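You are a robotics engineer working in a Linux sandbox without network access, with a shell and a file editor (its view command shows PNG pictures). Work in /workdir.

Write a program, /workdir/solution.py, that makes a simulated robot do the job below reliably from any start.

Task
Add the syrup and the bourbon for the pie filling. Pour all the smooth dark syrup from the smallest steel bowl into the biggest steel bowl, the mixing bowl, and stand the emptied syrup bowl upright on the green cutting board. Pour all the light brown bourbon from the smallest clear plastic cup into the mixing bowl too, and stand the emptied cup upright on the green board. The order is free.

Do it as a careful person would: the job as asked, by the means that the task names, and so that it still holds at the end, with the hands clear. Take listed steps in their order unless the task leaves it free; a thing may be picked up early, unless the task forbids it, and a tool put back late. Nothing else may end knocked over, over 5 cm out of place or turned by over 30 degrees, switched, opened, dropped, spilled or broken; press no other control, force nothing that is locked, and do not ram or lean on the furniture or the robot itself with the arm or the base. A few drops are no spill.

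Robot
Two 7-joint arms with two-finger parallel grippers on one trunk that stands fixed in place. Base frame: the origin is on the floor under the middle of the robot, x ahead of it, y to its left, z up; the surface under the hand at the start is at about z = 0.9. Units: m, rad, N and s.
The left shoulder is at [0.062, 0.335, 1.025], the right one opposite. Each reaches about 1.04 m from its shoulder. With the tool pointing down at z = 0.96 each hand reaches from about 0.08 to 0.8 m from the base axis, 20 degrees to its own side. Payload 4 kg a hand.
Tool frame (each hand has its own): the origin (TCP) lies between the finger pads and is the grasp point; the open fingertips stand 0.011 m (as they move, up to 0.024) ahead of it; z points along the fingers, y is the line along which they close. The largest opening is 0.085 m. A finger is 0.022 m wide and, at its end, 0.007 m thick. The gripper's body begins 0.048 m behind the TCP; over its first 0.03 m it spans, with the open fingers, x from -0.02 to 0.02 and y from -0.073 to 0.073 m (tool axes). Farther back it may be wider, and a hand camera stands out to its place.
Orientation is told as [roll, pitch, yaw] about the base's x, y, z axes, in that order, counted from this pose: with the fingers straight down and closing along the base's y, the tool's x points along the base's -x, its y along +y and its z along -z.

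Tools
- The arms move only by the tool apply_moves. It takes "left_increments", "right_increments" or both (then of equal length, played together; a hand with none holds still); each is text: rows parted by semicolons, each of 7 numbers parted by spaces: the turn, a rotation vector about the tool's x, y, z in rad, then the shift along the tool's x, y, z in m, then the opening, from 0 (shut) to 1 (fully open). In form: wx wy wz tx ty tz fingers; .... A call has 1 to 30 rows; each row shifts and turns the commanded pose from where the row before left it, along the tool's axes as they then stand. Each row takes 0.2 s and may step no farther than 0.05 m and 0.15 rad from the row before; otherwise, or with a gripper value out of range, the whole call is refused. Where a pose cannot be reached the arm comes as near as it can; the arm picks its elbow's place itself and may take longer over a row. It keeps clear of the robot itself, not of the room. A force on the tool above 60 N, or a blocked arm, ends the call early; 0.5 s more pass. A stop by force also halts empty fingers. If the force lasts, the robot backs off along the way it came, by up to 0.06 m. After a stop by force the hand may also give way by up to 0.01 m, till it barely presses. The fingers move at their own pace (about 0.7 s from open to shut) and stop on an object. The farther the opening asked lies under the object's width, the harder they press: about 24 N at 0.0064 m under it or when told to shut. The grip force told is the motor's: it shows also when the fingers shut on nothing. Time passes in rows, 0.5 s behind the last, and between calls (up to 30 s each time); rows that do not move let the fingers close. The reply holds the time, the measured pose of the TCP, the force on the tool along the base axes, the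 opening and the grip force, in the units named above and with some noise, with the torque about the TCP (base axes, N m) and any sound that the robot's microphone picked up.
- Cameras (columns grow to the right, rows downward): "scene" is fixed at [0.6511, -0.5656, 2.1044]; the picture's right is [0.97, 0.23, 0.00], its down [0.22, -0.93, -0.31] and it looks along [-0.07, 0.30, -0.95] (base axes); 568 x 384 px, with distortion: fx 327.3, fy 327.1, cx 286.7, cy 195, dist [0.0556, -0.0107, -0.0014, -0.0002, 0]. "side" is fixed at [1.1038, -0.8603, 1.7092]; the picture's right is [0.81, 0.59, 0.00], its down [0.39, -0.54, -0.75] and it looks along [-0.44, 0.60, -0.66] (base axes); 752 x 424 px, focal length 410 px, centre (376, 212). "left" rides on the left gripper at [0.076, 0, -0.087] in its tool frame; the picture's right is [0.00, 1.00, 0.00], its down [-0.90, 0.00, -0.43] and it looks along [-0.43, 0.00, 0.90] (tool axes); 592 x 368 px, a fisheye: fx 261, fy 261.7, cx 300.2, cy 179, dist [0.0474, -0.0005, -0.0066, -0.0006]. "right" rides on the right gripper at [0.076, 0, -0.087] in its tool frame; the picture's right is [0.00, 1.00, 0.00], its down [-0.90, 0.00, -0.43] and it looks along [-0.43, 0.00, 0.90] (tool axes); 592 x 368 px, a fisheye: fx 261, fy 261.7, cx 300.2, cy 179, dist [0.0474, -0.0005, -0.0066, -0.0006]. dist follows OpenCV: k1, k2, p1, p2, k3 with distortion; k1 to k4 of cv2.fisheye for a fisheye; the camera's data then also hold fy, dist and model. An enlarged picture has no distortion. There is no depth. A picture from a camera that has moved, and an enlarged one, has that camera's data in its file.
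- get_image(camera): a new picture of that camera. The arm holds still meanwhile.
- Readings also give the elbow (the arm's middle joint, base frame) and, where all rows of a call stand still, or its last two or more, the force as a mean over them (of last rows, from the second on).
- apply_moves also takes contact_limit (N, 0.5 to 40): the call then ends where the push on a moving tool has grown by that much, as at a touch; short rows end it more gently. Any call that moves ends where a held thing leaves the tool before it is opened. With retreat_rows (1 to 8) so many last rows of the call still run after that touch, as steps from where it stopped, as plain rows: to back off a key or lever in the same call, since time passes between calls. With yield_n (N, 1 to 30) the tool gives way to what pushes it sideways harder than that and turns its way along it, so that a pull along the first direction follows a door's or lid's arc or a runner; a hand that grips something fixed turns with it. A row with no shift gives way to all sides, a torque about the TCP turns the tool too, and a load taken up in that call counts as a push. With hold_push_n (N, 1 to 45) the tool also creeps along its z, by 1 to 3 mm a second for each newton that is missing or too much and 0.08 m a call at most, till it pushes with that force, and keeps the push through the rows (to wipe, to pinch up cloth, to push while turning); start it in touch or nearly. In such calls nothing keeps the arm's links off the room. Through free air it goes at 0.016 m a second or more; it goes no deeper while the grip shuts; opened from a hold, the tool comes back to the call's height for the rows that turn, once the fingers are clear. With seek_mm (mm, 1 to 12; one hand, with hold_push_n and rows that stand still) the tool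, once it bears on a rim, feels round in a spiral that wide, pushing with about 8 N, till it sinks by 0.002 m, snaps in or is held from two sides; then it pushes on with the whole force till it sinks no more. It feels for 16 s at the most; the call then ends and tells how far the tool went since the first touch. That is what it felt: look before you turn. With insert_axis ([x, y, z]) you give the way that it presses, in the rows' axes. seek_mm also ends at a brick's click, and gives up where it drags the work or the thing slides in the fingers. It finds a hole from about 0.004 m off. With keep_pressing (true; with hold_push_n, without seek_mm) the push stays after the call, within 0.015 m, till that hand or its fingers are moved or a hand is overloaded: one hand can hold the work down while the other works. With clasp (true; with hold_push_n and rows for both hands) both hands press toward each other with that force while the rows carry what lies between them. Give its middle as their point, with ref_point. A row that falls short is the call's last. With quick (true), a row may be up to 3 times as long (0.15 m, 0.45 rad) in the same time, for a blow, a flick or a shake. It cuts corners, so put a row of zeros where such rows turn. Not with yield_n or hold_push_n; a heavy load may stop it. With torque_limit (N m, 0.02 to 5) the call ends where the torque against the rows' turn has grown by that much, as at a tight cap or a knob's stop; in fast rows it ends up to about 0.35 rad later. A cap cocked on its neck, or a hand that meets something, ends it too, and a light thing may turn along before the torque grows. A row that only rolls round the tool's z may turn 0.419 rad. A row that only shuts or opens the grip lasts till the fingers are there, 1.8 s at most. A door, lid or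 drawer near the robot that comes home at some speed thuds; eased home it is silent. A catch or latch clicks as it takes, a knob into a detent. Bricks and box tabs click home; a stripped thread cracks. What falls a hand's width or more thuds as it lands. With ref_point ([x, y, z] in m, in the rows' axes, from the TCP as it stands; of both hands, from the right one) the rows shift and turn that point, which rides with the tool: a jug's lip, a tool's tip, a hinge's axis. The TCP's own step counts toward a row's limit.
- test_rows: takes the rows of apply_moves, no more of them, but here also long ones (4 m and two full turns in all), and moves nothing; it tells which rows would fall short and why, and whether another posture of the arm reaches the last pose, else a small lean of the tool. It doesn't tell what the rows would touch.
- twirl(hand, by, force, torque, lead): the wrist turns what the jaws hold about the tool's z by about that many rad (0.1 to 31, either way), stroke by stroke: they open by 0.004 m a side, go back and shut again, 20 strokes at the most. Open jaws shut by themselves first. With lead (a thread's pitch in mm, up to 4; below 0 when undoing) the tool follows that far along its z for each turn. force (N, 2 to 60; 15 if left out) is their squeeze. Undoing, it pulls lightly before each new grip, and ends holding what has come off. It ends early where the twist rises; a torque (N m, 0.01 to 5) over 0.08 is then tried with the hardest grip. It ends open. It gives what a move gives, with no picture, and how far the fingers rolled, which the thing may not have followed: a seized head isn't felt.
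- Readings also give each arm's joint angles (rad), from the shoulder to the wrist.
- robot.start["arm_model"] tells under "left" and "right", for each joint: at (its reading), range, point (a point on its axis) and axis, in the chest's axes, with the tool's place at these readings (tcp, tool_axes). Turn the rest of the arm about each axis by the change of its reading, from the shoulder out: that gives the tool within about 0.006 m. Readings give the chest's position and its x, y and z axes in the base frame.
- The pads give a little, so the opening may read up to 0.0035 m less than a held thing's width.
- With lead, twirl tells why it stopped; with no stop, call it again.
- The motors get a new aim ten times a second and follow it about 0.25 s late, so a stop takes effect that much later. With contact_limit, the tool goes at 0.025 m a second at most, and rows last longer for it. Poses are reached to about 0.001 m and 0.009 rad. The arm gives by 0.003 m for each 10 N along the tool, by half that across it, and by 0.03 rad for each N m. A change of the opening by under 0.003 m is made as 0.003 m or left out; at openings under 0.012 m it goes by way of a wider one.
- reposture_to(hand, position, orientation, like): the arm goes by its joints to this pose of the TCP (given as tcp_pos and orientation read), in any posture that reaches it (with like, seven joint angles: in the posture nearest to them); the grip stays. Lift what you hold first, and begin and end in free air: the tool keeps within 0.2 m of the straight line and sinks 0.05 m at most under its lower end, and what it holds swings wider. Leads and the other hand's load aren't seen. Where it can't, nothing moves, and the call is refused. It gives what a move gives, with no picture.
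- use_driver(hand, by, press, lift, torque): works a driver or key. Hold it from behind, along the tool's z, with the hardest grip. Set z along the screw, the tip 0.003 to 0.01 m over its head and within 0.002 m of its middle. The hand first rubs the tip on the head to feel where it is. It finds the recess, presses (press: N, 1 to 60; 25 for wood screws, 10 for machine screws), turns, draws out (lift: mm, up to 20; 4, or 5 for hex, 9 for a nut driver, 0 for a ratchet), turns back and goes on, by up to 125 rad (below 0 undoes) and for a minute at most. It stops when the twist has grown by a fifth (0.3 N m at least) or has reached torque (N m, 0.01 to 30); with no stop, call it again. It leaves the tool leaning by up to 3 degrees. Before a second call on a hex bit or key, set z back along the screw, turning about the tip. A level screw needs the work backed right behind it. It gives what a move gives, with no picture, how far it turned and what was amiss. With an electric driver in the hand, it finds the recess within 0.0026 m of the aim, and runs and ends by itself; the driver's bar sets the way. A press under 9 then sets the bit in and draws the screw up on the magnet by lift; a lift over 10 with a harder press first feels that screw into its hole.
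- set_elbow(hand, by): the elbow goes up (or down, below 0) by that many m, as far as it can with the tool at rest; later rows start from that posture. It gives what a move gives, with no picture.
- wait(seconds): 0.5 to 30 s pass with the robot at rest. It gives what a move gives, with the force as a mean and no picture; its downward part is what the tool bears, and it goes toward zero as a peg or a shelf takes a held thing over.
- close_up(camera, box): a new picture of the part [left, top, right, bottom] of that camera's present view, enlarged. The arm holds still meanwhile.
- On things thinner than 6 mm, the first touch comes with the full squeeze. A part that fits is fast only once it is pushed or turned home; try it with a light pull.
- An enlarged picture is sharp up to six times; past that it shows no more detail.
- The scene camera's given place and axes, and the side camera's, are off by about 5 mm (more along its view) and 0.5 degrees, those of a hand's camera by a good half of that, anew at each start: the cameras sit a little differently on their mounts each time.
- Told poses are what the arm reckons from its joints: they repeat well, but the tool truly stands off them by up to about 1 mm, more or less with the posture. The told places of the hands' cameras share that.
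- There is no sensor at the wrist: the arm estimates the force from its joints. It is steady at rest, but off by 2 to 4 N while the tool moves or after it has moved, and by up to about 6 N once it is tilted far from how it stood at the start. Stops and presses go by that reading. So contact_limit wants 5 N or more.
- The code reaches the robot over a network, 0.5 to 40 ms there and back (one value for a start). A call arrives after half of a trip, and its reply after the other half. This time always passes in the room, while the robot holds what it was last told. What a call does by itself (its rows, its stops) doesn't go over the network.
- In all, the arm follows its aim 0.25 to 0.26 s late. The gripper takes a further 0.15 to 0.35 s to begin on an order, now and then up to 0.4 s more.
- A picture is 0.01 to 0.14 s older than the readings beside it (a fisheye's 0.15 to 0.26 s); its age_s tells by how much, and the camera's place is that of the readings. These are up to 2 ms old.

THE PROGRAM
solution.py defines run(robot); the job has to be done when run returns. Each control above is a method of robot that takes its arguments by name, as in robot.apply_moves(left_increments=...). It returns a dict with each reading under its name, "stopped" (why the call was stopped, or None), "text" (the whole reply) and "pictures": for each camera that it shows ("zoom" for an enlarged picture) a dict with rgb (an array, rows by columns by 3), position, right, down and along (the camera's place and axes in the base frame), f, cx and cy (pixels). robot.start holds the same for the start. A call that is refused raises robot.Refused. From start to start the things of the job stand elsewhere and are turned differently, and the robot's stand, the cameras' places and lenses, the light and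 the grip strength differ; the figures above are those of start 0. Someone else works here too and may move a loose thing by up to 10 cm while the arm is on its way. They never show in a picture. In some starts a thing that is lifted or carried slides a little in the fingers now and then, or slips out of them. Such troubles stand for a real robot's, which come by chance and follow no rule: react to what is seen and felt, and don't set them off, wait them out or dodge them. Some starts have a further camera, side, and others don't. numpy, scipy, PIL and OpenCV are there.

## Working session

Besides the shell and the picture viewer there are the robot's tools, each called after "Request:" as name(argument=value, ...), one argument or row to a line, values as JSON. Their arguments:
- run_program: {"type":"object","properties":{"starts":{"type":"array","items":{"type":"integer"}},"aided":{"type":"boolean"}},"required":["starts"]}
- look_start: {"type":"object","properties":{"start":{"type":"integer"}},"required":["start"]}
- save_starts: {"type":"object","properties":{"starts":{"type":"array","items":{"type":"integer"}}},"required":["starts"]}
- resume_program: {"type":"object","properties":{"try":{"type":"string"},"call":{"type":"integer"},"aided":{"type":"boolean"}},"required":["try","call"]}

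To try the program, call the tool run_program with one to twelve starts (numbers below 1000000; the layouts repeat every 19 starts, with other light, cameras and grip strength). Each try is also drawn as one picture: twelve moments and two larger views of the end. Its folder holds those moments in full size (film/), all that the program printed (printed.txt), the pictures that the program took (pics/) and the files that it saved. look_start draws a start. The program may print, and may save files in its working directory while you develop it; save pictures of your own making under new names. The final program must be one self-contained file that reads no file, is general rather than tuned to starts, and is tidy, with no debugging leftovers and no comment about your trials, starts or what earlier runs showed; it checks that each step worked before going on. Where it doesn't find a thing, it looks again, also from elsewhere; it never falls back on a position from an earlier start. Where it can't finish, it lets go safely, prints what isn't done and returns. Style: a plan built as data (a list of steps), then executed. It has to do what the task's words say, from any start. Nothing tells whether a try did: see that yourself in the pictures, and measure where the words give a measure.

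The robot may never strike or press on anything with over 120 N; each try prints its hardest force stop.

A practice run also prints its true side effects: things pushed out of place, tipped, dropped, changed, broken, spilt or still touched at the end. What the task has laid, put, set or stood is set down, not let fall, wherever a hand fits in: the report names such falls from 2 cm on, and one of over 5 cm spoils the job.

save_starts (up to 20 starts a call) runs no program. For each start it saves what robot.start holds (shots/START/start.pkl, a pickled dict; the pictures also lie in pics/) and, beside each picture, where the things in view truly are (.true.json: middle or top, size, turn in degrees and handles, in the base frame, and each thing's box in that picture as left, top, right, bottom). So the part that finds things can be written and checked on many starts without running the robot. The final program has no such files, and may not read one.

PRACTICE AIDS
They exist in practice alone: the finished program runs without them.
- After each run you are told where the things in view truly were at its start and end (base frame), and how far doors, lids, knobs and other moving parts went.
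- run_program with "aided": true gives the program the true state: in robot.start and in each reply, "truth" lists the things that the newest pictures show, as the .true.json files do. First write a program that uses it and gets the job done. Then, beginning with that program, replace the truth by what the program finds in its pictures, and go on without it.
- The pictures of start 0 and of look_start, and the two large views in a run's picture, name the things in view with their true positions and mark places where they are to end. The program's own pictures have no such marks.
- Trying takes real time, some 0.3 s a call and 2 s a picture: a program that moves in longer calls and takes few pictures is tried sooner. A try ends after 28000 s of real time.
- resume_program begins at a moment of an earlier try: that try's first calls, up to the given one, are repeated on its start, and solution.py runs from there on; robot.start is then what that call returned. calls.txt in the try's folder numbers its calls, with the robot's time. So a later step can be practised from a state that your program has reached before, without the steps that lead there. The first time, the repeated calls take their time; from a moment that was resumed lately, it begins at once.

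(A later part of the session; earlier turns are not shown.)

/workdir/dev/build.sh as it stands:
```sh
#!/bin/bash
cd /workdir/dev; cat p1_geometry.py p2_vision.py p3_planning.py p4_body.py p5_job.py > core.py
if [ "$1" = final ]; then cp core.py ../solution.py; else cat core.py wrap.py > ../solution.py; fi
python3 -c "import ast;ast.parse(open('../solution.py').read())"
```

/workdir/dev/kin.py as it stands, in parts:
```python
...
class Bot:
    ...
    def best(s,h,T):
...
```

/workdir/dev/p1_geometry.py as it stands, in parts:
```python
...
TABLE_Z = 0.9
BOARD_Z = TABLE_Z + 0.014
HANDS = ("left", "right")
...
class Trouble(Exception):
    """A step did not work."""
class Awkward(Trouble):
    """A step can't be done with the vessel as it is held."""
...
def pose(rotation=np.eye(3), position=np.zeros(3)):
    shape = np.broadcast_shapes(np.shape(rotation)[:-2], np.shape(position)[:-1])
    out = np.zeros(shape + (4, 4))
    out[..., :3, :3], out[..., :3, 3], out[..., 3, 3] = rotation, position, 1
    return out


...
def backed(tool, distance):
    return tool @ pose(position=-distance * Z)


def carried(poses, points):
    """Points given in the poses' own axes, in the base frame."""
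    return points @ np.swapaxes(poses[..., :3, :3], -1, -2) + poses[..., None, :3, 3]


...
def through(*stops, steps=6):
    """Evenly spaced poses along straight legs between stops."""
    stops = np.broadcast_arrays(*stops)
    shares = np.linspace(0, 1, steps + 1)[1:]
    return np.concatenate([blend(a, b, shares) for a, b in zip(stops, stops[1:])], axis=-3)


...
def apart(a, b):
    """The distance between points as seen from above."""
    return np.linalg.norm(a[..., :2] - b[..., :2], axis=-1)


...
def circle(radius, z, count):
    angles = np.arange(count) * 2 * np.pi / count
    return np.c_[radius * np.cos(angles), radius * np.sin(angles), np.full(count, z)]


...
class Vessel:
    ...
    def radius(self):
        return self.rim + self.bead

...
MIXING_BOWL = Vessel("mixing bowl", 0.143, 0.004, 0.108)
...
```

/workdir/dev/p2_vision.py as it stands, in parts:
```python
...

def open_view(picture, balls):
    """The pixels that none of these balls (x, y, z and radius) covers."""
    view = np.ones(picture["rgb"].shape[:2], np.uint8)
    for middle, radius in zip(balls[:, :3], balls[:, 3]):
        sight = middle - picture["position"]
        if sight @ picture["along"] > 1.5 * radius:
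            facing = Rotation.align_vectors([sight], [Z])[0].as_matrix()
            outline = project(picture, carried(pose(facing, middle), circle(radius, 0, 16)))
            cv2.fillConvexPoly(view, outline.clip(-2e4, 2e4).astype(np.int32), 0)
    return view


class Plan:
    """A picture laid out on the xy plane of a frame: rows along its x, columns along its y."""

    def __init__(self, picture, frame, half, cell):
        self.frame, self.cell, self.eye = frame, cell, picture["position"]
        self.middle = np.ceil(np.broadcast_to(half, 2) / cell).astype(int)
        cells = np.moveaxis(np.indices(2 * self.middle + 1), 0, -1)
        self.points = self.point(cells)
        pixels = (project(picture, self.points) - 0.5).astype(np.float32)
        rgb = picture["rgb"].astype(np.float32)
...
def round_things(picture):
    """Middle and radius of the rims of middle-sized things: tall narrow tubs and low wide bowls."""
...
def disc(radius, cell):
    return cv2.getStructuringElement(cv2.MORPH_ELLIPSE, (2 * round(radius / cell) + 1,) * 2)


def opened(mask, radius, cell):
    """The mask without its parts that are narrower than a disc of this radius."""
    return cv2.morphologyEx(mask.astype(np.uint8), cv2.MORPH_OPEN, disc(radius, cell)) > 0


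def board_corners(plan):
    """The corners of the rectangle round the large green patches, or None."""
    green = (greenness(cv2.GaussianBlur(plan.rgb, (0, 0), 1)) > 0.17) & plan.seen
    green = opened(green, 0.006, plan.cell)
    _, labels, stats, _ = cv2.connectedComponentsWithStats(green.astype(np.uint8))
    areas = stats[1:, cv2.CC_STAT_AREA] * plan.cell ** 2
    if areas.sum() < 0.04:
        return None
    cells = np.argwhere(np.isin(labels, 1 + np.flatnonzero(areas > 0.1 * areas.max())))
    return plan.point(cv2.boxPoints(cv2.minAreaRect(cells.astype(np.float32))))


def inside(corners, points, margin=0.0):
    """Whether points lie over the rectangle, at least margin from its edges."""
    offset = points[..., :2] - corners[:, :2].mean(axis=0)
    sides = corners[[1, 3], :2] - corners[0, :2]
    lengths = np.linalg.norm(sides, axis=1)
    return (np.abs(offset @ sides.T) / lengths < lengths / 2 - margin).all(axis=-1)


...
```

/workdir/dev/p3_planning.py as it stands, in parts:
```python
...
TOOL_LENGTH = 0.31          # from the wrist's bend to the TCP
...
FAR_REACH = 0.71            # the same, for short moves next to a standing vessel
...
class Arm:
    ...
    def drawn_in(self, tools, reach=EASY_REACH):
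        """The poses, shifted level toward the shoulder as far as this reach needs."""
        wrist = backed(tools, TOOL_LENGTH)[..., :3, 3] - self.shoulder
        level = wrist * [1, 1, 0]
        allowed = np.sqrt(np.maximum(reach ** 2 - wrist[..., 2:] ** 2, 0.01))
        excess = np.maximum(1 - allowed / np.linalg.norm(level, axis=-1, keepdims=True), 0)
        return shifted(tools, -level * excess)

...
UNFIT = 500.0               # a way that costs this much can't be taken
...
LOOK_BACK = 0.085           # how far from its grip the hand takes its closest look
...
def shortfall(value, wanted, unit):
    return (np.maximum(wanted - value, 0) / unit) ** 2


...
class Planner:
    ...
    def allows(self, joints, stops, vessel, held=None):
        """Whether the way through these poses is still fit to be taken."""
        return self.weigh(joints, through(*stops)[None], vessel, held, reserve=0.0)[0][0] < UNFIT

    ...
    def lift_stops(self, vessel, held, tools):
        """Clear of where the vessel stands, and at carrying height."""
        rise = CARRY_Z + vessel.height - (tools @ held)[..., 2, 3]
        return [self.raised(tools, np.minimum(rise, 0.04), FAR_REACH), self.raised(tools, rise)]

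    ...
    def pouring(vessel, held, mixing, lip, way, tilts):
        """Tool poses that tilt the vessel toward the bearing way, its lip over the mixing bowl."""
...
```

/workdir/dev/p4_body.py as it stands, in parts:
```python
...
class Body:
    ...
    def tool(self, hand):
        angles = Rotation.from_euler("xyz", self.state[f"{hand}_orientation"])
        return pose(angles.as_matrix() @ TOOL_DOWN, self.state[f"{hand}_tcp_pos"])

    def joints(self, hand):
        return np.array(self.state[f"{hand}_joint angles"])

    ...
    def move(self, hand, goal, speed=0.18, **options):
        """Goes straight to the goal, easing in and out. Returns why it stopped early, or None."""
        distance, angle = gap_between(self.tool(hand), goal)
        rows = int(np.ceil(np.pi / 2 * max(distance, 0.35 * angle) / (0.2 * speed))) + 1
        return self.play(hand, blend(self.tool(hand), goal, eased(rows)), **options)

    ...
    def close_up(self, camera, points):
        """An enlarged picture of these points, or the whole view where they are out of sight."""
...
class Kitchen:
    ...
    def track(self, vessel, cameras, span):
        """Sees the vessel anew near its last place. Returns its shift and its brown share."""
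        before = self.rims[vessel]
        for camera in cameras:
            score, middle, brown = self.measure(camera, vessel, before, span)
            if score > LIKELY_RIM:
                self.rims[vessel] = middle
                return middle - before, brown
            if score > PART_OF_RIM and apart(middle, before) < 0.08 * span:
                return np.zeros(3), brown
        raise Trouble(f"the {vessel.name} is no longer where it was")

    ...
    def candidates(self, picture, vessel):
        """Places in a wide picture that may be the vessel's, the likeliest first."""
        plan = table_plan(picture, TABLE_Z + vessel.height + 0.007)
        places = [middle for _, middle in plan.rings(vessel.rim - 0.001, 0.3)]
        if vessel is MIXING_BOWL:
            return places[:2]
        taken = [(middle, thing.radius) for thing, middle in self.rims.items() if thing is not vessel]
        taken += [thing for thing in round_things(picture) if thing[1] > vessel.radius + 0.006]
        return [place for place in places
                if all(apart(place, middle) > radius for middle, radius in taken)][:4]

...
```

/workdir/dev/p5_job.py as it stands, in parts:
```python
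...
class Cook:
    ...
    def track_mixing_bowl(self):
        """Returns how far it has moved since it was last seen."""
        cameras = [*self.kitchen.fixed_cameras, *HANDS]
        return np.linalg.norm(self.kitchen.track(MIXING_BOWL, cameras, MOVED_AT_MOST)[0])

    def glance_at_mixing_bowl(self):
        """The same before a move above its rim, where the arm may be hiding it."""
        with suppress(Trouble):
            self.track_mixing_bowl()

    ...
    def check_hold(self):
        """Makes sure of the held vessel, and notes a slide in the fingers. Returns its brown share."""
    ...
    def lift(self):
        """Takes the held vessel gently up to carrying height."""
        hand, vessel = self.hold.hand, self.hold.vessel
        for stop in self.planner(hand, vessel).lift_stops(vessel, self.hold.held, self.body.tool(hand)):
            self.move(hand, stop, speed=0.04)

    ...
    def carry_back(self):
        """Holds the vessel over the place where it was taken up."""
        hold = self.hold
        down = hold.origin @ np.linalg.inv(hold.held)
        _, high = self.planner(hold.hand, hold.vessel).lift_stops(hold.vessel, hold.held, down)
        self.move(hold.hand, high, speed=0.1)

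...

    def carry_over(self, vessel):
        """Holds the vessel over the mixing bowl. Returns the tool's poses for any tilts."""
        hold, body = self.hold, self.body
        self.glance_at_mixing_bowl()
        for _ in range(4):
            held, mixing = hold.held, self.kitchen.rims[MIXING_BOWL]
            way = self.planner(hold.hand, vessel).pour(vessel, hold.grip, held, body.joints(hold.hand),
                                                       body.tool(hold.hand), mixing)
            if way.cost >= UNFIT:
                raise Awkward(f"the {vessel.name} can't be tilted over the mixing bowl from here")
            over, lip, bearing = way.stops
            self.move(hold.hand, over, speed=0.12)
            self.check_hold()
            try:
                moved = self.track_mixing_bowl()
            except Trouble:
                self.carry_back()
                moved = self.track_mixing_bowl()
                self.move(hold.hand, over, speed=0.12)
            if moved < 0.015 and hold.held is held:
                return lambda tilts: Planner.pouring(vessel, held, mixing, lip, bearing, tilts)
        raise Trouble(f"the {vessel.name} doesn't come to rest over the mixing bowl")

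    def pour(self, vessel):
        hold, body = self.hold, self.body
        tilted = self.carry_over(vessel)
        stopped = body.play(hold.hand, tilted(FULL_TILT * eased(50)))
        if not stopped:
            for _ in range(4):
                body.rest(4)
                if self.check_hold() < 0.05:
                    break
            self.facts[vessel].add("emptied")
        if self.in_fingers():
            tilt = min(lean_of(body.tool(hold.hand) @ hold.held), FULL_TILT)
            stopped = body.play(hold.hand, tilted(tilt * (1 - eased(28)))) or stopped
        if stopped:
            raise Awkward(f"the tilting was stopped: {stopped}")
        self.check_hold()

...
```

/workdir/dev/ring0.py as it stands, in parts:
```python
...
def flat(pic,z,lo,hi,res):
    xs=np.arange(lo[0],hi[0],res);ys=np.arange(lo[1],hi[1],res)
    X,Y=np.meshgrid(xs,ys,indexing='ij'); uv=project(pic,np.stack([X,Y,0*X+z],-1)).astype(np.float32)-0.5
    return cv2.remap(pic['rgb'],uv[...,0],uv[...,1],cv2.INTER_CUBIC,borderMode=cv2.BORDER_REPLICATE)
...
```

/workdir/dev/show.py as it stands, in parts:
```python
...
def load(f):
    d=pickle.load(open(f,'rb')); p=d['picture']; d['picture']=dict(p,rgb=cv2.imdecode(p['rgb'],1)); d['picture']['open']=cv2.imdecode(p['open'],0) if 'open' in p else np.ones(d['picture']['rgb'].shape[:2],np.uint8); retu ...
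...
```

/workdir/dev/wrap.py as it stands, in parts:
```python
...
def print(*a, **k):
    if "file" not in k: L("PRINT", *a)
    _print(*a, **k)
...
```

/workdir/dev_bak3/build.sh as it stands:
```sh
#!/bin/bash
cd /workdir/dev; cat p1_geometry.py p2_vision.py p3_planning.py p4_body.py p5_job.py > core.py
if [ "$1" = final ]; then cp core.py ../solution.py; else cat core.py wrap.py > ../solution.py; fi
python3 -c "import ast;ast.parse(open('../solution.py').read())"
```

Request:
run_program(
  starts=[43,50,54,61],
  aided=true,
)

```text
start 43: the program ran to its end; ended at 273 s after 162 calls; force stops 0; side effects: none; picture: runs/023_start43/film.png
truly, at the start (base frame, m): syrup bowl middle [0.846, 0.273, 0.924], turned -83.0 degrees; mixing bowl middle [0.525, -0.198, 0.969], turned 90.0 degrees; green cutting board top [0.467, -0.364, 0.914], turned 90.0 degrees; portion cup middle [0.916, -0.227, 0.923], turned -36.0 degrees; chocolate chip bowl middle [0.438, 0.404, 0.929], turned 90.0 degrees; side towel middle [0.275, 0.351, 0.919], its own corners [[0.189, 0.233, 0.932], [0.226, 0.248, 0.925], [0.308, 0.246, 0.932], [0.302, 0.242, 0.927]], 15% lying open; pecan bowl middle [0.52, 0.245, 0.926], turned 90.0 degrees; egg yolk middle [0.397, 0.041, 0.909]; egg bowl middle [0.408, 0.02, 0.929], turned 90.0 degrees; egg yolk middle [0.432, 0.02, 0.909]; sugar cup middle [0.56, 0.052, 0.938], turned 90.0 degrees; egg yolk middle [0.396, 0.0, 0.909]; butter cup middle [0.663, 0.113, 0.938], turned 90.0 degrees; cutting board middle [0.467, -0.364, 0.908], turned 92.0 degrees; non-slip mat middle [0.514, -0.335, 0.901], turned 91.0 degrees
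truly, at the end (base frame, m): syrup bowl middle [0.308, -0.331, 0.939], turned -114.0 degrees; mixing bowl middle [0.525, -0.198, 0.969], turned 90.0 degrees; green cutting board top [0.467, -0.364, 0.914], turned 90.0 degrees; portion cup middle [0.433, -0.395, 0.938], turned 39.0 degrees; rubber spatula middle [0.472, -0.599, 0.92], turned 2.0 degrees; balloon whisk middle [0.479, -0.483, 0.942], turned -2.0 degrees; pastry shell middle [0.517, -0.887, 0.927], turned 90.0 degrees; tart dish middle [0.517, -0.887, 0.922], turned 90.0 degrees; sheet pan middle [0.517, -0.905, 0.913], turned 87.0 degrees
Trouble in the step 'pick up the syrup bowl': the syrup bowl is no longer where it was.
Trouble in the step 'pick up the bourbon cup': the bourbon cup is no longer where it was.
The job is done.

start 50: the program ran to its end; ended at 244 s after 153 calls; force stops 0; side effects: none; picture: runs/023_start50/film.png
truly, at the start (base frame, m): syrup bowl middle [0.834, 0.28, 0.924], turned -33.0 degrees; mixing bowl middle [0.525, -0.198, 0.969], turned 90.0 degrees; green cutting board top [0.467, -0.364, 0.914], turned 90.0 degrees; portion cup middle [0.997, -0.172, 0.923], turned -143.0 degrees; chocolate chip bowl middle [0.438, 0.404, 0.929], turned 90.0 degrees; side towel middle [0.275, 0.351, 0.919], its own corners [[0.189, 0.233, 0.932], [0.226, 0.248, 0.925], [0.308, 0.246, 0.932], [0.302, 0.242, 0.927]], 15% lying open; pecan bowl middle [0.52, 0.245, 0.926], turned 90.0 degrees; egg yolk middle [0.397, 0.041, 0.909]; egg bowl middle [0.408, 0.02, 0.929], turned 90.0 degrees; egg yolk middle [0.432, 0.02, 0.909]; sugar cup middle [0.56, 0.052, 0.938], turned 90.0 degrees; egg yolk middle [0.396, 0.0, 0.909]; butter cup middle [0.663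, 0.113, 0.938], turned 90.0 degrees; cutting board middle [0.467, -0.364, 0.908], turned 92.0 degrees; non-slip mat middle [0.514, -0.335, 0.901], turned 91.0 degrees; balloon whisk middle [0.479, -0.483, 0.942], turned -2.0 degrees
truly, at the end (base frame, m): syrup bowl middle [0.311, -0.321, 0.939], turned -64.0 degrees; mixing bowl middle [0.525, -0.198, 0.969], turned 90.0 degrees; green cutting board top [0.467, -0.364, 0.914], turned 90.0 degrees; portion cup middle [0.644, -0.599, 0.937], turned -118.0 degrees; rubber spatula middle [0.472, -0.599, 0.92], turned 2.0 degrees; balloon whisk middle [0.479, -0.483, 0.942], turned -2.0 degrees; pastry shell middle [0.517, -0.887, 0.927], turned 90.0 degrees; tart dish middle [0.517, -0.887, 0.922], turned 90.0 degrees; sheet pan middle [0.517, -0.905, 0.913], turned 87.0 degrees
Trouble in the step 'pick up the syrup bowl': the syrup bowl is no longer where it was.
Trouble in the step 'pick up the bourbon cup': the bourbon cup is no longer where it was.
The job is done.

start 54: the program ran to its end; ended at 227 s after 139 calls; force stops 0; side effects: none; picture: runs/023_start54/film.png
truly, at the start (base frame, m): syrup bowl middle [0.801, 0.197, 0.924], turned 47.0 degrees; mixing bowl middle [0.575, -0.298, 0.969], turned 90.0 degrees; green cutting board top [0.517, -0.464, 0.914], turned 90.0 degrees; portion cup middle [0.98, -0.231, 0.923], turned -37.0 degrees; chocolate chip bowl middle [0.488, 0.304, 0.929], turned 90.0 degrees; side towel middle [0.325, 0.251, 0.919], its own corners [[0.239, 0.133, 0.932], [0.277, 0.148, 0.925], [0.358, 0.146, 0.932], [0.352, 0.141, 0.927]], 15% lying open; pecan bowl middle [0.57, 0.145, 0.926], turned 90.0 degrees; egg bowl middle [0.458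, -0.08, 0.929], turned 90.0 degrees; egg yolk middle [0.446, -0.1, 0.909]; egg yolk middle [0.447, -0.059, 0.909]; egg yolk middle [0.482, -0.08, 0.909]; butter cup middle [0.713, 0.013, 0.938], turned 90.0 degrees; sugar cup middle [0.61, -0.048, 0.938], turned 90.0 degrees
truly, at the end (base frame, m): syrup bowl middle [0.363, -0.45, 0.939], turned -37.0 degrees; mixing bowl middle [0.575, -0.298, 0.969], turned 90.0 degrees; green cutting board top [0.517, -0.464, 0.914], turned 90.0 degrees; portion cup middle [0.347, -0.268, 0.938], turned -90.0 degrees; balloon whisk middle [0.529, -0.583, 0.942], turned -2.0 degrees; rubber spatula middle [0.522, -0.699, 0.92], turned 2.0 degrees
Trouble in the step 'pick up the bourbon cup': the bourbon cup is no longer where it was.
The job is done.

start 61: the program ran to its end; ended at 255 s after 157 calls; force stops 0; side effects: none; picture: runs/023_start61/film.png
truly, at the start (base frame, m): syrup bowl middle [0.796, 0.112, 0.924], turned -47.0 degrees; mixing bowl middle [0.475, -0.298, 0.969], turned 90.0 degrees; green cutting board top [0.417, -0.464, 0.914], turned 90.0 degrees; portion cup middle [0.931, -0.287, 0.923], turned 63.0 degrees; chocolate chip bowl middle [0.388, 0.304, 0.929], turned 90.0 degrees; side towel middle [0.225, 0.251, 0.919], its own corners [[0.139, 0.133, 0.932], [0.177, 0.148, 0.925], [0.258, 0.146, 0.932], [0.252, 0.141, 0.927]], 15% lying open; pecan bowl middle [0.47, 0.145, 0.926], turned 90.0 degrees; egg bowl middle [0.358, -0.08, 0.929], turned 90.0 degrees; egg yolk middle [0.346, -0.1, 0.909]; egg yolk middle [0.382, -0.08, 0.909]; egg yolk middle [0.347, -0.059, 0.909]; cutting board middle [0.417, -0.464, 0.908], turned 92.0 degrees; butter cup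 middle [0.613, 0.013, 0.938], turned 90.0 degrees
truly, at the end (base frame, m): syrup bowl middle [0.242, -0.263, 0.939], turned -22.0 degrees; mixing bowl middle [0.475, -0.298, 0.969], turned 90.0 degrees; green cutting board top [0.417, -0.464, 0.914], turned 90.0 degrees; portion cup middle [0.26, -0.441, 0.938], turned 120.0 degrees; balloon whisk middle [0.429, -0.583, 0.942], turned -2.0 degrees; rubber spatula middle [0.421, -0.699, 0.92], turned 1.0 degrees; pastry shell middle [0.467, -0.987, 0.927], turned 90.0 degrees; tart dish middle [0.467, -0.987, 0.922], turned 90.0 degrees
Trouble in the step 'pick up the syrup bowl': the syrup bowl is no longer where it was.
Trouble in the step 'pick up the bourbon cup': the bourbon cup is no longer where it was.
The job is done.
```

View /workdir/runs/023_start50/film.png

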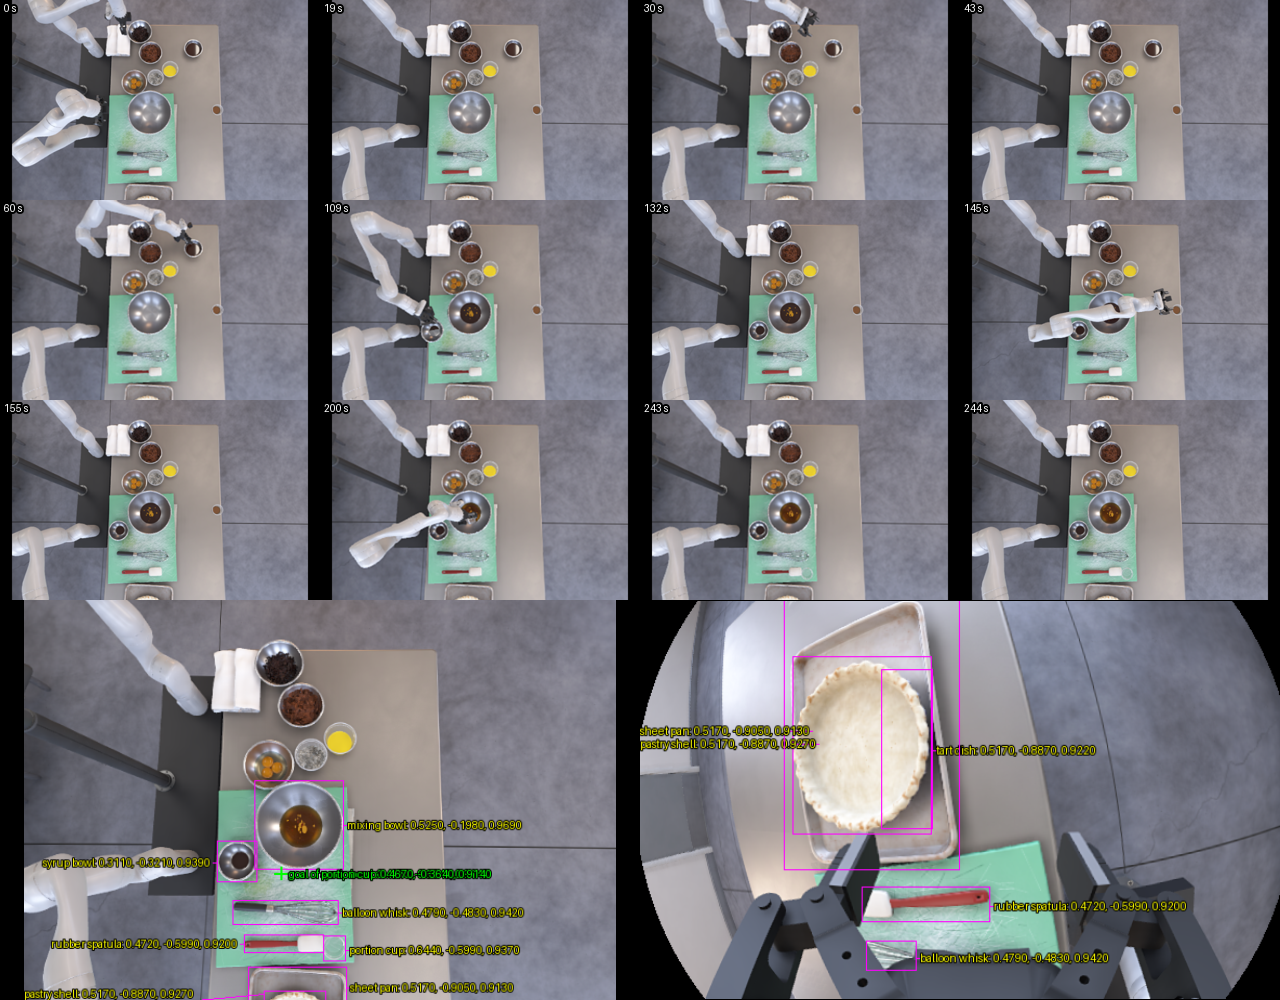

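```bash
cd /workdir/dev; cat > t_slide.py <<'E'
import glob,pickle,re,numpy as np
from core import *
for run in sorted(glob.glob('../runs/01[89]_*')+glob.glob('../runs/02[1-9]_*')):
    log=open(run+'/log.txt').read(); o=[]; ref=None
    for f in sorted(glob.glob(run+'/d_*_held.pkl')):
        d=pickle.load(open(f,'rb'))
        if d['vessel']!='syrup bowl' or not d['true']: continue
        n=int(f.split('/')[-1][2:5]); w=re.search(r'held %d syrup bowl score \S+ w \(?([0-9.]+)'%n,log).group(1)
        inv=np.linalg.inv(d['tool']); c=inv[:3]@[*d['true']['centre'],1]
        if ref is None: ref=(inv@d['frame'])[:3]@[0,0,-.0235,1]
        s=(c-ref)*1e3; o.append('(%d,%d|%.1f)'%(s[0],s[2],float(w)*1e3))
    if any(np.hypot(*map(int,re.findall(r'-?\d+',x)[:2]))>7.5 for x in o) or 'left the tool' in log: print(run[8:],*o,'OUT' if 'left the tool' in log else '')
E
python3 t_slide.py; ls -d ../runs/01[89]_* ../runs/02[1-9]_* | wc -l; python3 -c "
import pickle,glob
d=pickle.load(open(sorted(glob.glob('../runs/023_start50/d_*_held.pkl'))[3],'rb')); print(d['true'])"
```

```text
018_start13 (-1,7|4.9) (-2,11|3.2) (0,9|3.2) (-2,11|3.2) (-14,24|3.2) OUT
018_start14 (3,2|5.2) (2,8|4.8) (2,7|4.8) (4,6|4.8) (4,5|4.8) (2,12|3.0) 
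018_start15 (2,2|4.8) (0,8|3.2) (1,7|3.2) (1,7|3.2) (-4,13|2.9) 
019_start34 (3,2|5.3) (3,3|5.3) (5,2|4.3) (5,4|4.3) (4,7|4.0) 
019_start36 (2,4|5.0) (2,7|4.7) (3,5|4.7) (3,5|4.7) (3,5|4.7) (3,5|4.7) (1,10|3.2) (-4,15|2.9) 
021_start30 (3,3|5.2) (4,7|4.8) (5,5|4.8) (5,5|4.8) (5,4|4.8) 
022_start39 (2,6|3.6) (-3,14|3.2) (-3,14|3.2) (-1,11|2.8) (-9,18|3.2) (11,4|4.3) (11,4|4.3) OUT
022_start44 (3,1|5.9) (0,9|5.3) (0,9|5.3) (1,7|5.3) (1,8|5.3) (1,7|5.3) 
42
{'name': 'syrup bowl', 'centre': [0.538, -0.194, 1.116], 'size': [0.125, 0.125, 0.049], 'yaw': -41.0, 'tilt': 110, 'foot_top_z': [1.026, 1.206]}
```

```bash
cd /workdir/dev; python3 - <<'E'
def sub(f,a,b,n=1):
    s=open(f).read(); assert s.count(a)>=1,(f,a); open(f,'w').write(s.replace(a,b) if n==0 else s.replace(a,b,n))
sub('p4_body.py','''        before = self.rims[vessel]
        for camera in cameras:
''','''        before = self.rims.get(vessel)
        for camera in cameras if vessel in self.rims else ():
''')
E
./build.sh final; awk 'length>100{print FILENAME":"FNR": "length": "$0}' p[1-5]_*.py; python3 -m pyflakes ../solution.py 2>&1 | head; python3 - <<'E'
import re,ast
s=open('/workdir/solution.py').read(); t=ast.parse(s)
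names=set()
for n in ast.walk(t):
    if isinstance(n,(ast.FunctionDef,ast.ClassDef)): names.add(n.name)
    if isinstance(n,ast.Assign):
        for x in ast.walk(n.targets[0]):
            if isinstance(x,ast.Name): names.add(x.id)
            if isinstance(x,ast.Attribute): names.add(x.attr)
    if isinstance(n,ast.alias): names.add(n.asname or n.name)
print([n for n in names if len(re.findall(r'\b%s\b'%n,s))<2]); print(len(s.splitlines()))
E
```

```text
p2_vision.py:90: 105:         """Score and parameters, within limits of zero, of the curves in space that edges follow best."""
p2_vision.py:98: 102:             samples = cv2.remap(cv2.GaussianBlur(layers, (0, 0), blur), column, row, cv2.INTER_LINEAR)
p2_vision.py:148: 101:     """Score and tool-axes shift of the open fingers in their hand's picture, from where they are."""
p2_vision.py:224: 101:     grain = np.abs(cv2.GaussianBlur(light, (0, 0), 0.7) - cv2.GaussianBlur(light, (0, 0), 3)) * board
p3_planning.py:32: 104:             rotation = rotation @ (np.eye(3) + np.sin(angle) * spin + (1 - np.cos(angle)) * spin @ spin)
p3_planning.py:98: 101:     pairs = [(0, pad, 0.01, 0.011), (0, pad + 0.002, -0.012, 0.013), (0, pad + 0.008, -0.035, 0.018),
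p3_planning.py:99: 103:              (0, knuckle + 0.008, -0.04, 0.014), (0, knuckle, -0.06, 0.021), (0, 0.048, -0.085, 0.021),
p3_planning.py:117: 101:     """What stands on the table, as a few heights, each with a map of distances to things so high."""
p3_planning.py:192: 101:         # With joint 2 straight and joint 3 square, or 6 and 5, the arm's joints swing unforeseeably.
p3_planning.py:193: 103:         from_lock = np.hypot(np.sin(states[..., [1, 5]]), np.cos(states[..., [2, 4]])).min(axis=(1, 2))
p3_planning.py:197: 108:                 + shortfall(from_lock, 0.45, 0.12) + 0.1 * np.abs(np.diff(states, axis=1)).sum(axis=(1, 2)))
p3_planning.py:222: 101:         """The best way in. Its stops: hovering, looking, gripping, lifted and at carrying height."""
p3_planning.py:233: 103:         cost += UNFIT * (np.maximum(going, lifting) >= UNFIT) + 0.5 * (headings - headings.mean()) ** 2
p3_planning.py:252: 102:         """The best way to pour. Its stops: the pose over the mixing bowl, the lip and the bearing."""
p3_planning.py:255: 101:         reach = np.linalg.norm(backed(tilting, TOOL_LENGTH)[..., :3, 3] - self.arm.shoulder, axis=-1)
p3_planning.py:274: 101:         paths = np.concatenate([through(tool, stops[0], steps=12), through(*stops, steps=3)], axis=1)
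p4_body.py:18: 107:             picture = dict(self.cameras[hand], open=np.ones(self.cameras[hand]["rgb"].shape[:2], np.uint8))
p4_body.py:87: 101:         """Goes to these joint angles; by way of a high posture where one swing would be too wide."""
p4_body.py:124: 106:         return self.tool(camera)[:3, :3] @ self.errors[camera] if camera in HANDS else self.errors[camera]
p4_body.py:173: 101:         on_board = vessel is MIXING_BOWL or self.corners is not None and inside(self.corners, middle)
p4_body.py:180: 103:         """Score, middle and brown share of the standing vessel, from a close picture round a guess."""
p4_body.py:182: 105:         picture = self.body.close_up(camera, carried(frame, circle(vessel.radius + span + 0.005, 0, 16)))
p4_body.py:216: 102:         taken = [(middle, thing.radius) for thing, middle in self.rims.items() if thing is not vessel]
p4_body.py:238: 105:         """Takes the fixed cameras' errors out, by where they and a hand's camera see the mixing bowl."""
p4_body.py:255: 103:         self.others += [(middle, radius) for middle, radius in round_things(self.body.picture("scene"))
p4_body.py:267: 102:         """Sees what lies on the board. What the robot hides stays as it was last seen, else taken."""
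p4_body.py:270: 107:         plan = Plan(picture, pose(position=middle), np.abs(self.corners - middle).max(axis=0)[:2], 0.00125)
p4_body.py:276: 104:         whole = cv2.morphologyEx(self.covered.astype(np.uint8), cv2.MORPH_CLOSE, disc(0.012, plan.cell))
p5_job.py:56: 103:         """Makes sure of the held vessel, and notes a slide in the fingers. Returns its brown share."""
p5_job.py:74: 104:         for stop in self.planner(hand, vessel).lift_stops(vessel, self.hold.held, self.body.tool(hand)):
p5_job.py:110: 106:             self.move(hand, self.body.arms[hand].drawn_in(backed(tool, LOOK_BACK), FAR_REACH), speed=0.08)
p5_job.py:113: 103:         """Stands the held vessel on a place that is still seen to be free when the hand is over it."""
p5_job.py:137: 102:         """After trouble: the vessel held on at carrying height, or else stood and the hands clear."""
p5_job.py:150: 105:             print(f"The {self.hold.vessel.name} fell from the fingers; some of its liquid may be spilt.")
p5_job.py:183: 101:         """The hand, grip and way to the vessel that serve best for picking, pouring and standing."""
p5_job.py:212: 107:             if not self.planner(hand, vessel).allows(body.joints(hand), [body.tool(hand), *stops], vessel):
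p5_job.py:246: 103:             way = self.planner(hold.hand, vessel).pour(vessel, hold.grip, held, body.joints(hold.hand),
python3.13: No module named pyflakes
['setdefault', 'run']
1360
```

```bash
cd /workdir/dev; python3 - <<'E'
import re
def sub(f,a,b):
    s=open(f).read(); assert s.count(a)==1,(f,a,s.count(a)); open(f,'w').write(s.replace(a,b))
f='p2_vision.py'
sub(f,'"""Score and parameters, within limits of zero, of the curves in space that edges follow best."""','"""Score and parameters, within limits, of the curves in space that edges follow best."""')
sub(f,'''            samples = cv2.remap(cv2.GaussianBlur(layers, (0, 0), blur), column, row, cv2.INTER_LINEAR)
''','''            samples = cv2.remap(blurred(layers, blur), column, row, cv2.INTER_LINEAR)
''')
sub(f,'''def open_view(''','''def blurred(image, sigma):
    return cv2.GaussianBlur(image, (0, 0), sigma)


def open_view(''')
s=open(f).read()
s=re.sub(r'cv2\.GaussianBlur\((?!image)([\w.]+), \(0, 0\), ',r'blurred(\1, ',s); open(f,'w').write(s)
sub(f,'''"""Score and tool-axes shift of the open fingers in their hand's picture, from where they are."""''','''"""Score, and how far from their true place the open fingers show, in the tool's axes."""''')
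f='p3_planning.py'
sub(f,'''            rotation = rotation @ (np.eye(3) + np.sin(angle) * spin + (1 - np.cos(angle)) * spin @ spin)
''','''            bend = np.eye(3) + np.sin(angle) * spin + (1 - np.cos(angle)) * spin @ spin
            rotation = rotation @ bend
''')
sub(f,'''    pairs = [(0, pad, 0.01, 0.011), (0, pad + 0.002, -0.012, 0.013), (0, pad + 0.008, -0.035, 0.018),
             (0, knuckle + 0.008, -0.04, 0.014), (0, knuckle, -0.06, 0.021), (0, 0.048, -0.085, 0.021),
             (0.055, 0.025, -0.153, 0.027)]
''','''    pairs = [(0, pad, 0.01, 0.011), (0, pad + 0.002, -0.012, 0.013),
             (0, pad + 0.008, -0.035, 0.018), (0, knuckle + 0.008, -0.04, 0.014),
             (0, knuckle, -0.06, 0.021), (0, 0.048, -0.085, 0.021), (0.055, 0.025, -0.153, 0.027)]
''')
sub(f,'"""What stands on the table, as a few heights, each with a map of distances to things so high."""','"""What stands on the table: for each of a few heights, the distances to things so high."""')
sub(f,'''        # With joint 2 straight and joint 3 square, or 6 and 5, the arm's joints swing unforeseeably.
        from_lock = np.hypot(np.sin(states[..., [1, 5]]), np.cos(states[..., [2, 4]])).min(axis=(1, 2))
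''','''        # The arm is singular with joint 2 straight and joint 3 square, and likewise with 6 and 5.
        from_singular = np.hypot(np.sin(states[..., [1, 5]]), np.cos(states[..., [2, 4]]))
        travel = np.abs(np.diff(states, axis=1)).sum(axis=(1, 2))
''')
sub(f,'shortfall(from_lock, 0.45, 0.12) + 0.1 * np.abs(np.diff(states, axis=1)).sum(axis=(1, 2)))','shortfall(from_singular.min(axis=(1, 2)), 0.45, 0.12) + 0.1 * travel)')
sub(f,'"""The best way in. Its stops: hovering, looking, gripping, lifted and at carrying height."""','"""The best way in. Its stops: hovering, looking, gripping, lifted, at carrying height."""')
sub(f,'''        cost += UNFIT * (np.maximum(going, lifting) >= UNFIT) + 0.5 * (headings - headings.mean()) ** 2
''','''        cost += UNFIT * (np.maximum(going, lifting) >= UNFIT)
        cost += 0.5 * (headings - headings.mean()) ** 2
''')
sub(f,'"""The best way to pour. Its stops: the pose over the mixing bowl, the lip and the bearing."""','"""The best way to pour. Its stops: the pose over the mixing bowl, lip and bearing."""')
sub(f,'''        reach = np.linalg.norm(backed(tilting, TOOL_LENGTH)[..., :3, 3] - self.arm.shoulder, axis=-1)
        fit = np.argsort(reach.max(axis=1))[:max(10, np.sum(reach.max(axis=1) < 0.73))]
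''','''        wrists = backed(tilting, TOOL_LENGTH)[..., :3, 3]
        reach = np.linalg.norm(wrists - self.arm.shoulder, axis=-1).max(axis=1)
        fit = np.argsort(reach)[:max(10, np.sum(reach < 0.73))]
''')
sub(f,'''        paths = np.concatenate([through(tool, stops[0], steps=12), through(*stops, steps=3)], axis=1)
''','''        paths = np.concatenate([through(tool, stops[0], steps=12), through(*stops, steps=3)], 1)
''')
f='p4_body.py'
sub(f,'''            picture = dict(self.cameras[hand], open=np.ones(self.cameras[hand]["rgb"].shape[:2], np.uint8))
''','''            picture = dict(self.cameras[hand], open=open_view(self.cameras[hand], np.zeros((0, 4))))
''')
sub(f,'"""Goes to these joint angles; by way of a high posture where one swing would be too wide."""','"""Goes to these joint angles; by way of a high posture where one swing is too wide."""')
sub(f,'''        return self.tool(camera)[:3, :3] @ self.errors[camera] if camera in HANDS else self.errors[camera]
''','''        axes = self.tool(camera)[:3, :3] if camera in HANDS else np.eye(3)
        return axes @ self.errors[camera]
''')
sub(f,'''        on_board = vessel is MIXING_BOWL or self.corners is not None and inside(self.corners, middle)
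        return (BOARD_Z if on_board else TABLE_Z) + vessel.height
''','''        on_board = self.corners is not None and inside(self.corners, middle)
        return (BOARD_Z if on_board or vessel is MIXING_BOWL else TABLE_Z) + vessel.height
''')
sub(f,'"""Score, middle and brown share of the standing vessel, from a close picture round a guess."""','"""Score, middle and brown share of the standing vessel, from a close look at a guess."""')
sub(f,'''        picture = self.body.close_up(camera, carried(frame, circle(vessel.radius + span + 0.005, 0, 16)))
''','''        view = carried(frame, circle(vessel.radius + span + 0.005, 0, 16))
        picture = self.body.close_up(camera, view)
''')
sub(f,'''        before = self.rims.get(vessel)
        for camera in cameras if vessel in self.rims else ():
''','''        if vessel not in self.rims:
            raise Trouble(f"the {vessel.name} has been lost from sight")
        before = self.rims[vessel]
        for camera in cameras:
''')
sub(f,'[(middle, thing.radius) for thing, middle in self.rims.items() if thing is not vessel]','[(rim, thing.radius) for thing, rim in self.rims.items() if thing is not vessel]')
sub(f,'''"""Takes the fixed cameras' errors out, by where they and a hand's camera see the mixing bowl."""''','''"""Finds the fixed cameras' errors from where they and a hand see the mixing bowl."""''')
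sub(f,'''        self.others += [(middle, radius) for middle, radius in round_things(self.body.picture("scene"))
                        if all(apart(middle, other) > size for other, size in known)]
''','''        for middle, radius in round_things(self.body.picture("scene")):
            if all(apart(middle, other) > size for other, size in known):
                self.others.append((middle, radius))
''')
sub(f,'"""Sees what lies on the board. What the robot hides stays as it was last seen, else taken."""','"""Sees what lies on the board. What the robot hides stays as last seen, else as taken."""')
sub(f,'''        plan = Plan(picture, pose(position=middle), np.abs(self.corners - middle).max(axis=0)[:2], 0.00125)
''','''        half = np.abs(self.corners - middle).max(axis=0)[:2]
        plan = Plan(picture, pose(position=middle), half, 0.00125)
''')
sub(f,'''        whole = cv2.morphologyEx(self.covered.astype(np.uint8), cv2.MORPH_CLOSE, disc(0.012, plan.cell))
        self.slim, self.bulky = plan.points[whole > 0], plan.points[opened(whole, 0.023, plan.cell)]
''','''        whole = closed(self.covered, 0.012, plan.cell)
        self.slim, self.bulky = plan.points[whole], plan.points[opened(whole, 0.023, plan.cell)]
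''')
sub('p2_vision.py','''def board_corners(''','''def closed(mask, radius, cell):
    """The mask with its gaps filled that are narrower than a disc of this radius."""
    return cv2.morphologyEx(mask.astype(np.uint8), cv2.MORPH_CLOSE, disc(radius, cell)) > 0


def board_corners(''')
f='p5_job.py'
sub(f,'"""Makes sure of the held vessel, and notes a slide in the fingers. Returns its brown share."""','"""Makes sure of the hold and notes a slide in the fingers. Returns the brown share."""')
sub(f,'''        hand, vessel = self.hold.hand, self.hold.vessel
        for stop in self.planner(hand, vessel).lift_stops(vessel, self.hold.held, self.body.tool(hand)):
''','''        hand, vessel, held = self.hold.hand, self.hold.vessel, self.hold.held
        for stop in self.planner(hand, vessel).lift_stops(vessel, held, self.body.tool(hand)):
''')
sub(f,'''            self.move(hand, self.body.arms[hand].drawn_in(backed(tool, LOOK_BACK), FAR_REACH), speed=0.08)
''','''            back = self.body.arms[hand].drawn_in(backed(tool, LOOK_BACK), FAR_REACH)
            self.move(hand, back, speed=0.08)
''')
sub(f,'"""Stands the held vessel on a place that is still seen to be free when the hand is over it."""','"""Stands the held vessel on a place that is still free when the hand is over it."""')
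sub(f,'"""After trouble: the vessel held on at carrying height, or else stood and the hands clear."""','"""After trouble: the vessel held at carrying height, or else stood and the hands clear."""')
sub(f,'fell from the fingers; some of its liquid may be spilt.")','fell from the fingers; liquid may be spilt.")')
sub(f,'"""The hand, grip and way to the vessel that serve best for picking, pouring and standing."""','"""The hand, grip and way in that serve best for picking, pouring and standing."""')
sub(f,'''            if not self.planner(hand, vessel).allows(body.joints(hand), [body.tool(hand), *stops], vessel):
''','''            ahead = [body.tool(hand), *stops]
            if not self.planner(hand, vessel).allows(body.joints(hand), ahead, vessel):
''')
s=open(f).read()
a=s.index('    def carry_over'); b=s.index('    def pour(')
s=s[:a]+'''    def carry_over(self, vessel):
        """Holds the vessel over the mixing bowl. Returns the tool's poses for any tilts."""
        hold, body, hand = self.hold, self.body, self.hold.hand
        self.glance_at_mixing_bowl()
        for _ in range(4):
            held, mixing = hold.held, self.kitchen.rims[MIXING_BOWL]
            planner = self.planner(hand, vessel)
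            way = planner.pour(vessel, hold.grip, held, body.joints(hand), body.tool(hand), mixing)
            if way.cost >= UNFIT:
                raise Awkward(f"the {vessel.name} can't be tilted over the mixing bowl from here")
            over, lip, bearing = way.stops
            self.move(hand, over, speed=0.12)
            self.check_hold()
            try:
                moved = self.track_mixing_bowl()
            except Trouble:         # the arm hides it
                self.carry_back()
                moved = self.track_mixing_bowl()
                self.move(hand, over, speed=0.12)
            if moved < 0.015 and hold.held is held:
                return lambda tilts: planner.pouring(vessel, held, mixing, lip, bearing, tilts)
        raise Trouble(f"the {vessel.name} doesn't come to rest over the mixing bowl")

'''+s[b:]
open(f,'w').write(s)
for f in ('p2_vision.py','p4_body.py'):
    s=open(f).read(); s=re.sub(r'\bPlan\b','Flat',s); s=re.sub(r'\bplan\b','flat',s); s=s.replace('table_plan','table_flat')
    s=s.replace("show in the flat.","show in it.").replace("cells of a flat that","cells of a flat picture that").replace("Those of a flat's board cells","Those of a flat picture's board cells").replace("cells of the board's flat that","cells of the board's flat picture that")
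    s=s.replace('"""A picture laid out on the xy plane','"""A picture laid flat on the xy plane')
    open(f,'w').write(s)
E
./build.sh final; awk 'length>100{print FILENAME":"FNR": "length": "$0}' p[1-5]_*.py; grep -n "\bflat\b" p1_geometry.py p3_planning.py; grep -n '""".*flat\|#.*flat' p[24]_*.py; python3 t_plan.py 3 12
```

```text
p1_geometry.py:53:    flat = Rotation.from_matrix(np.array(rotation).reshape(-1, 3, 3))
p1_geometry.py:54:    return flat.as_rotvec().reshape(rotation.shape[:-1])
p2_vision.py:45:    """A picture laid flat on the xy plane of a frame: rows along its x, columns along its y."""
p2_vision.py:217:    """The cells of a flat picture that an upright vessel hides from the camera."""
p2_vision.py:227:    """Those of a flat picture's board cells that something lies on."""
p4_body.py:170:        self.covered = None     # the cells of the board's flat picture that something lies on
3 l0 pick 0.1 pour 3.1 stand 0.3 at [-0.18 -0.16] room 33 (2s) | r4 pick 8.1 pour 3.3 stand 1.1 at [-0.22  0.05] room 44 (2s)
12 l0 pick 0.2 pour 3.1 stand 0.3 at [-0.19 -0.17] room 36 (2s) | r3 pick 4.9 pour 3.2 stand 8.3 at [-0.23 -0.35] room 18 (2s)
```

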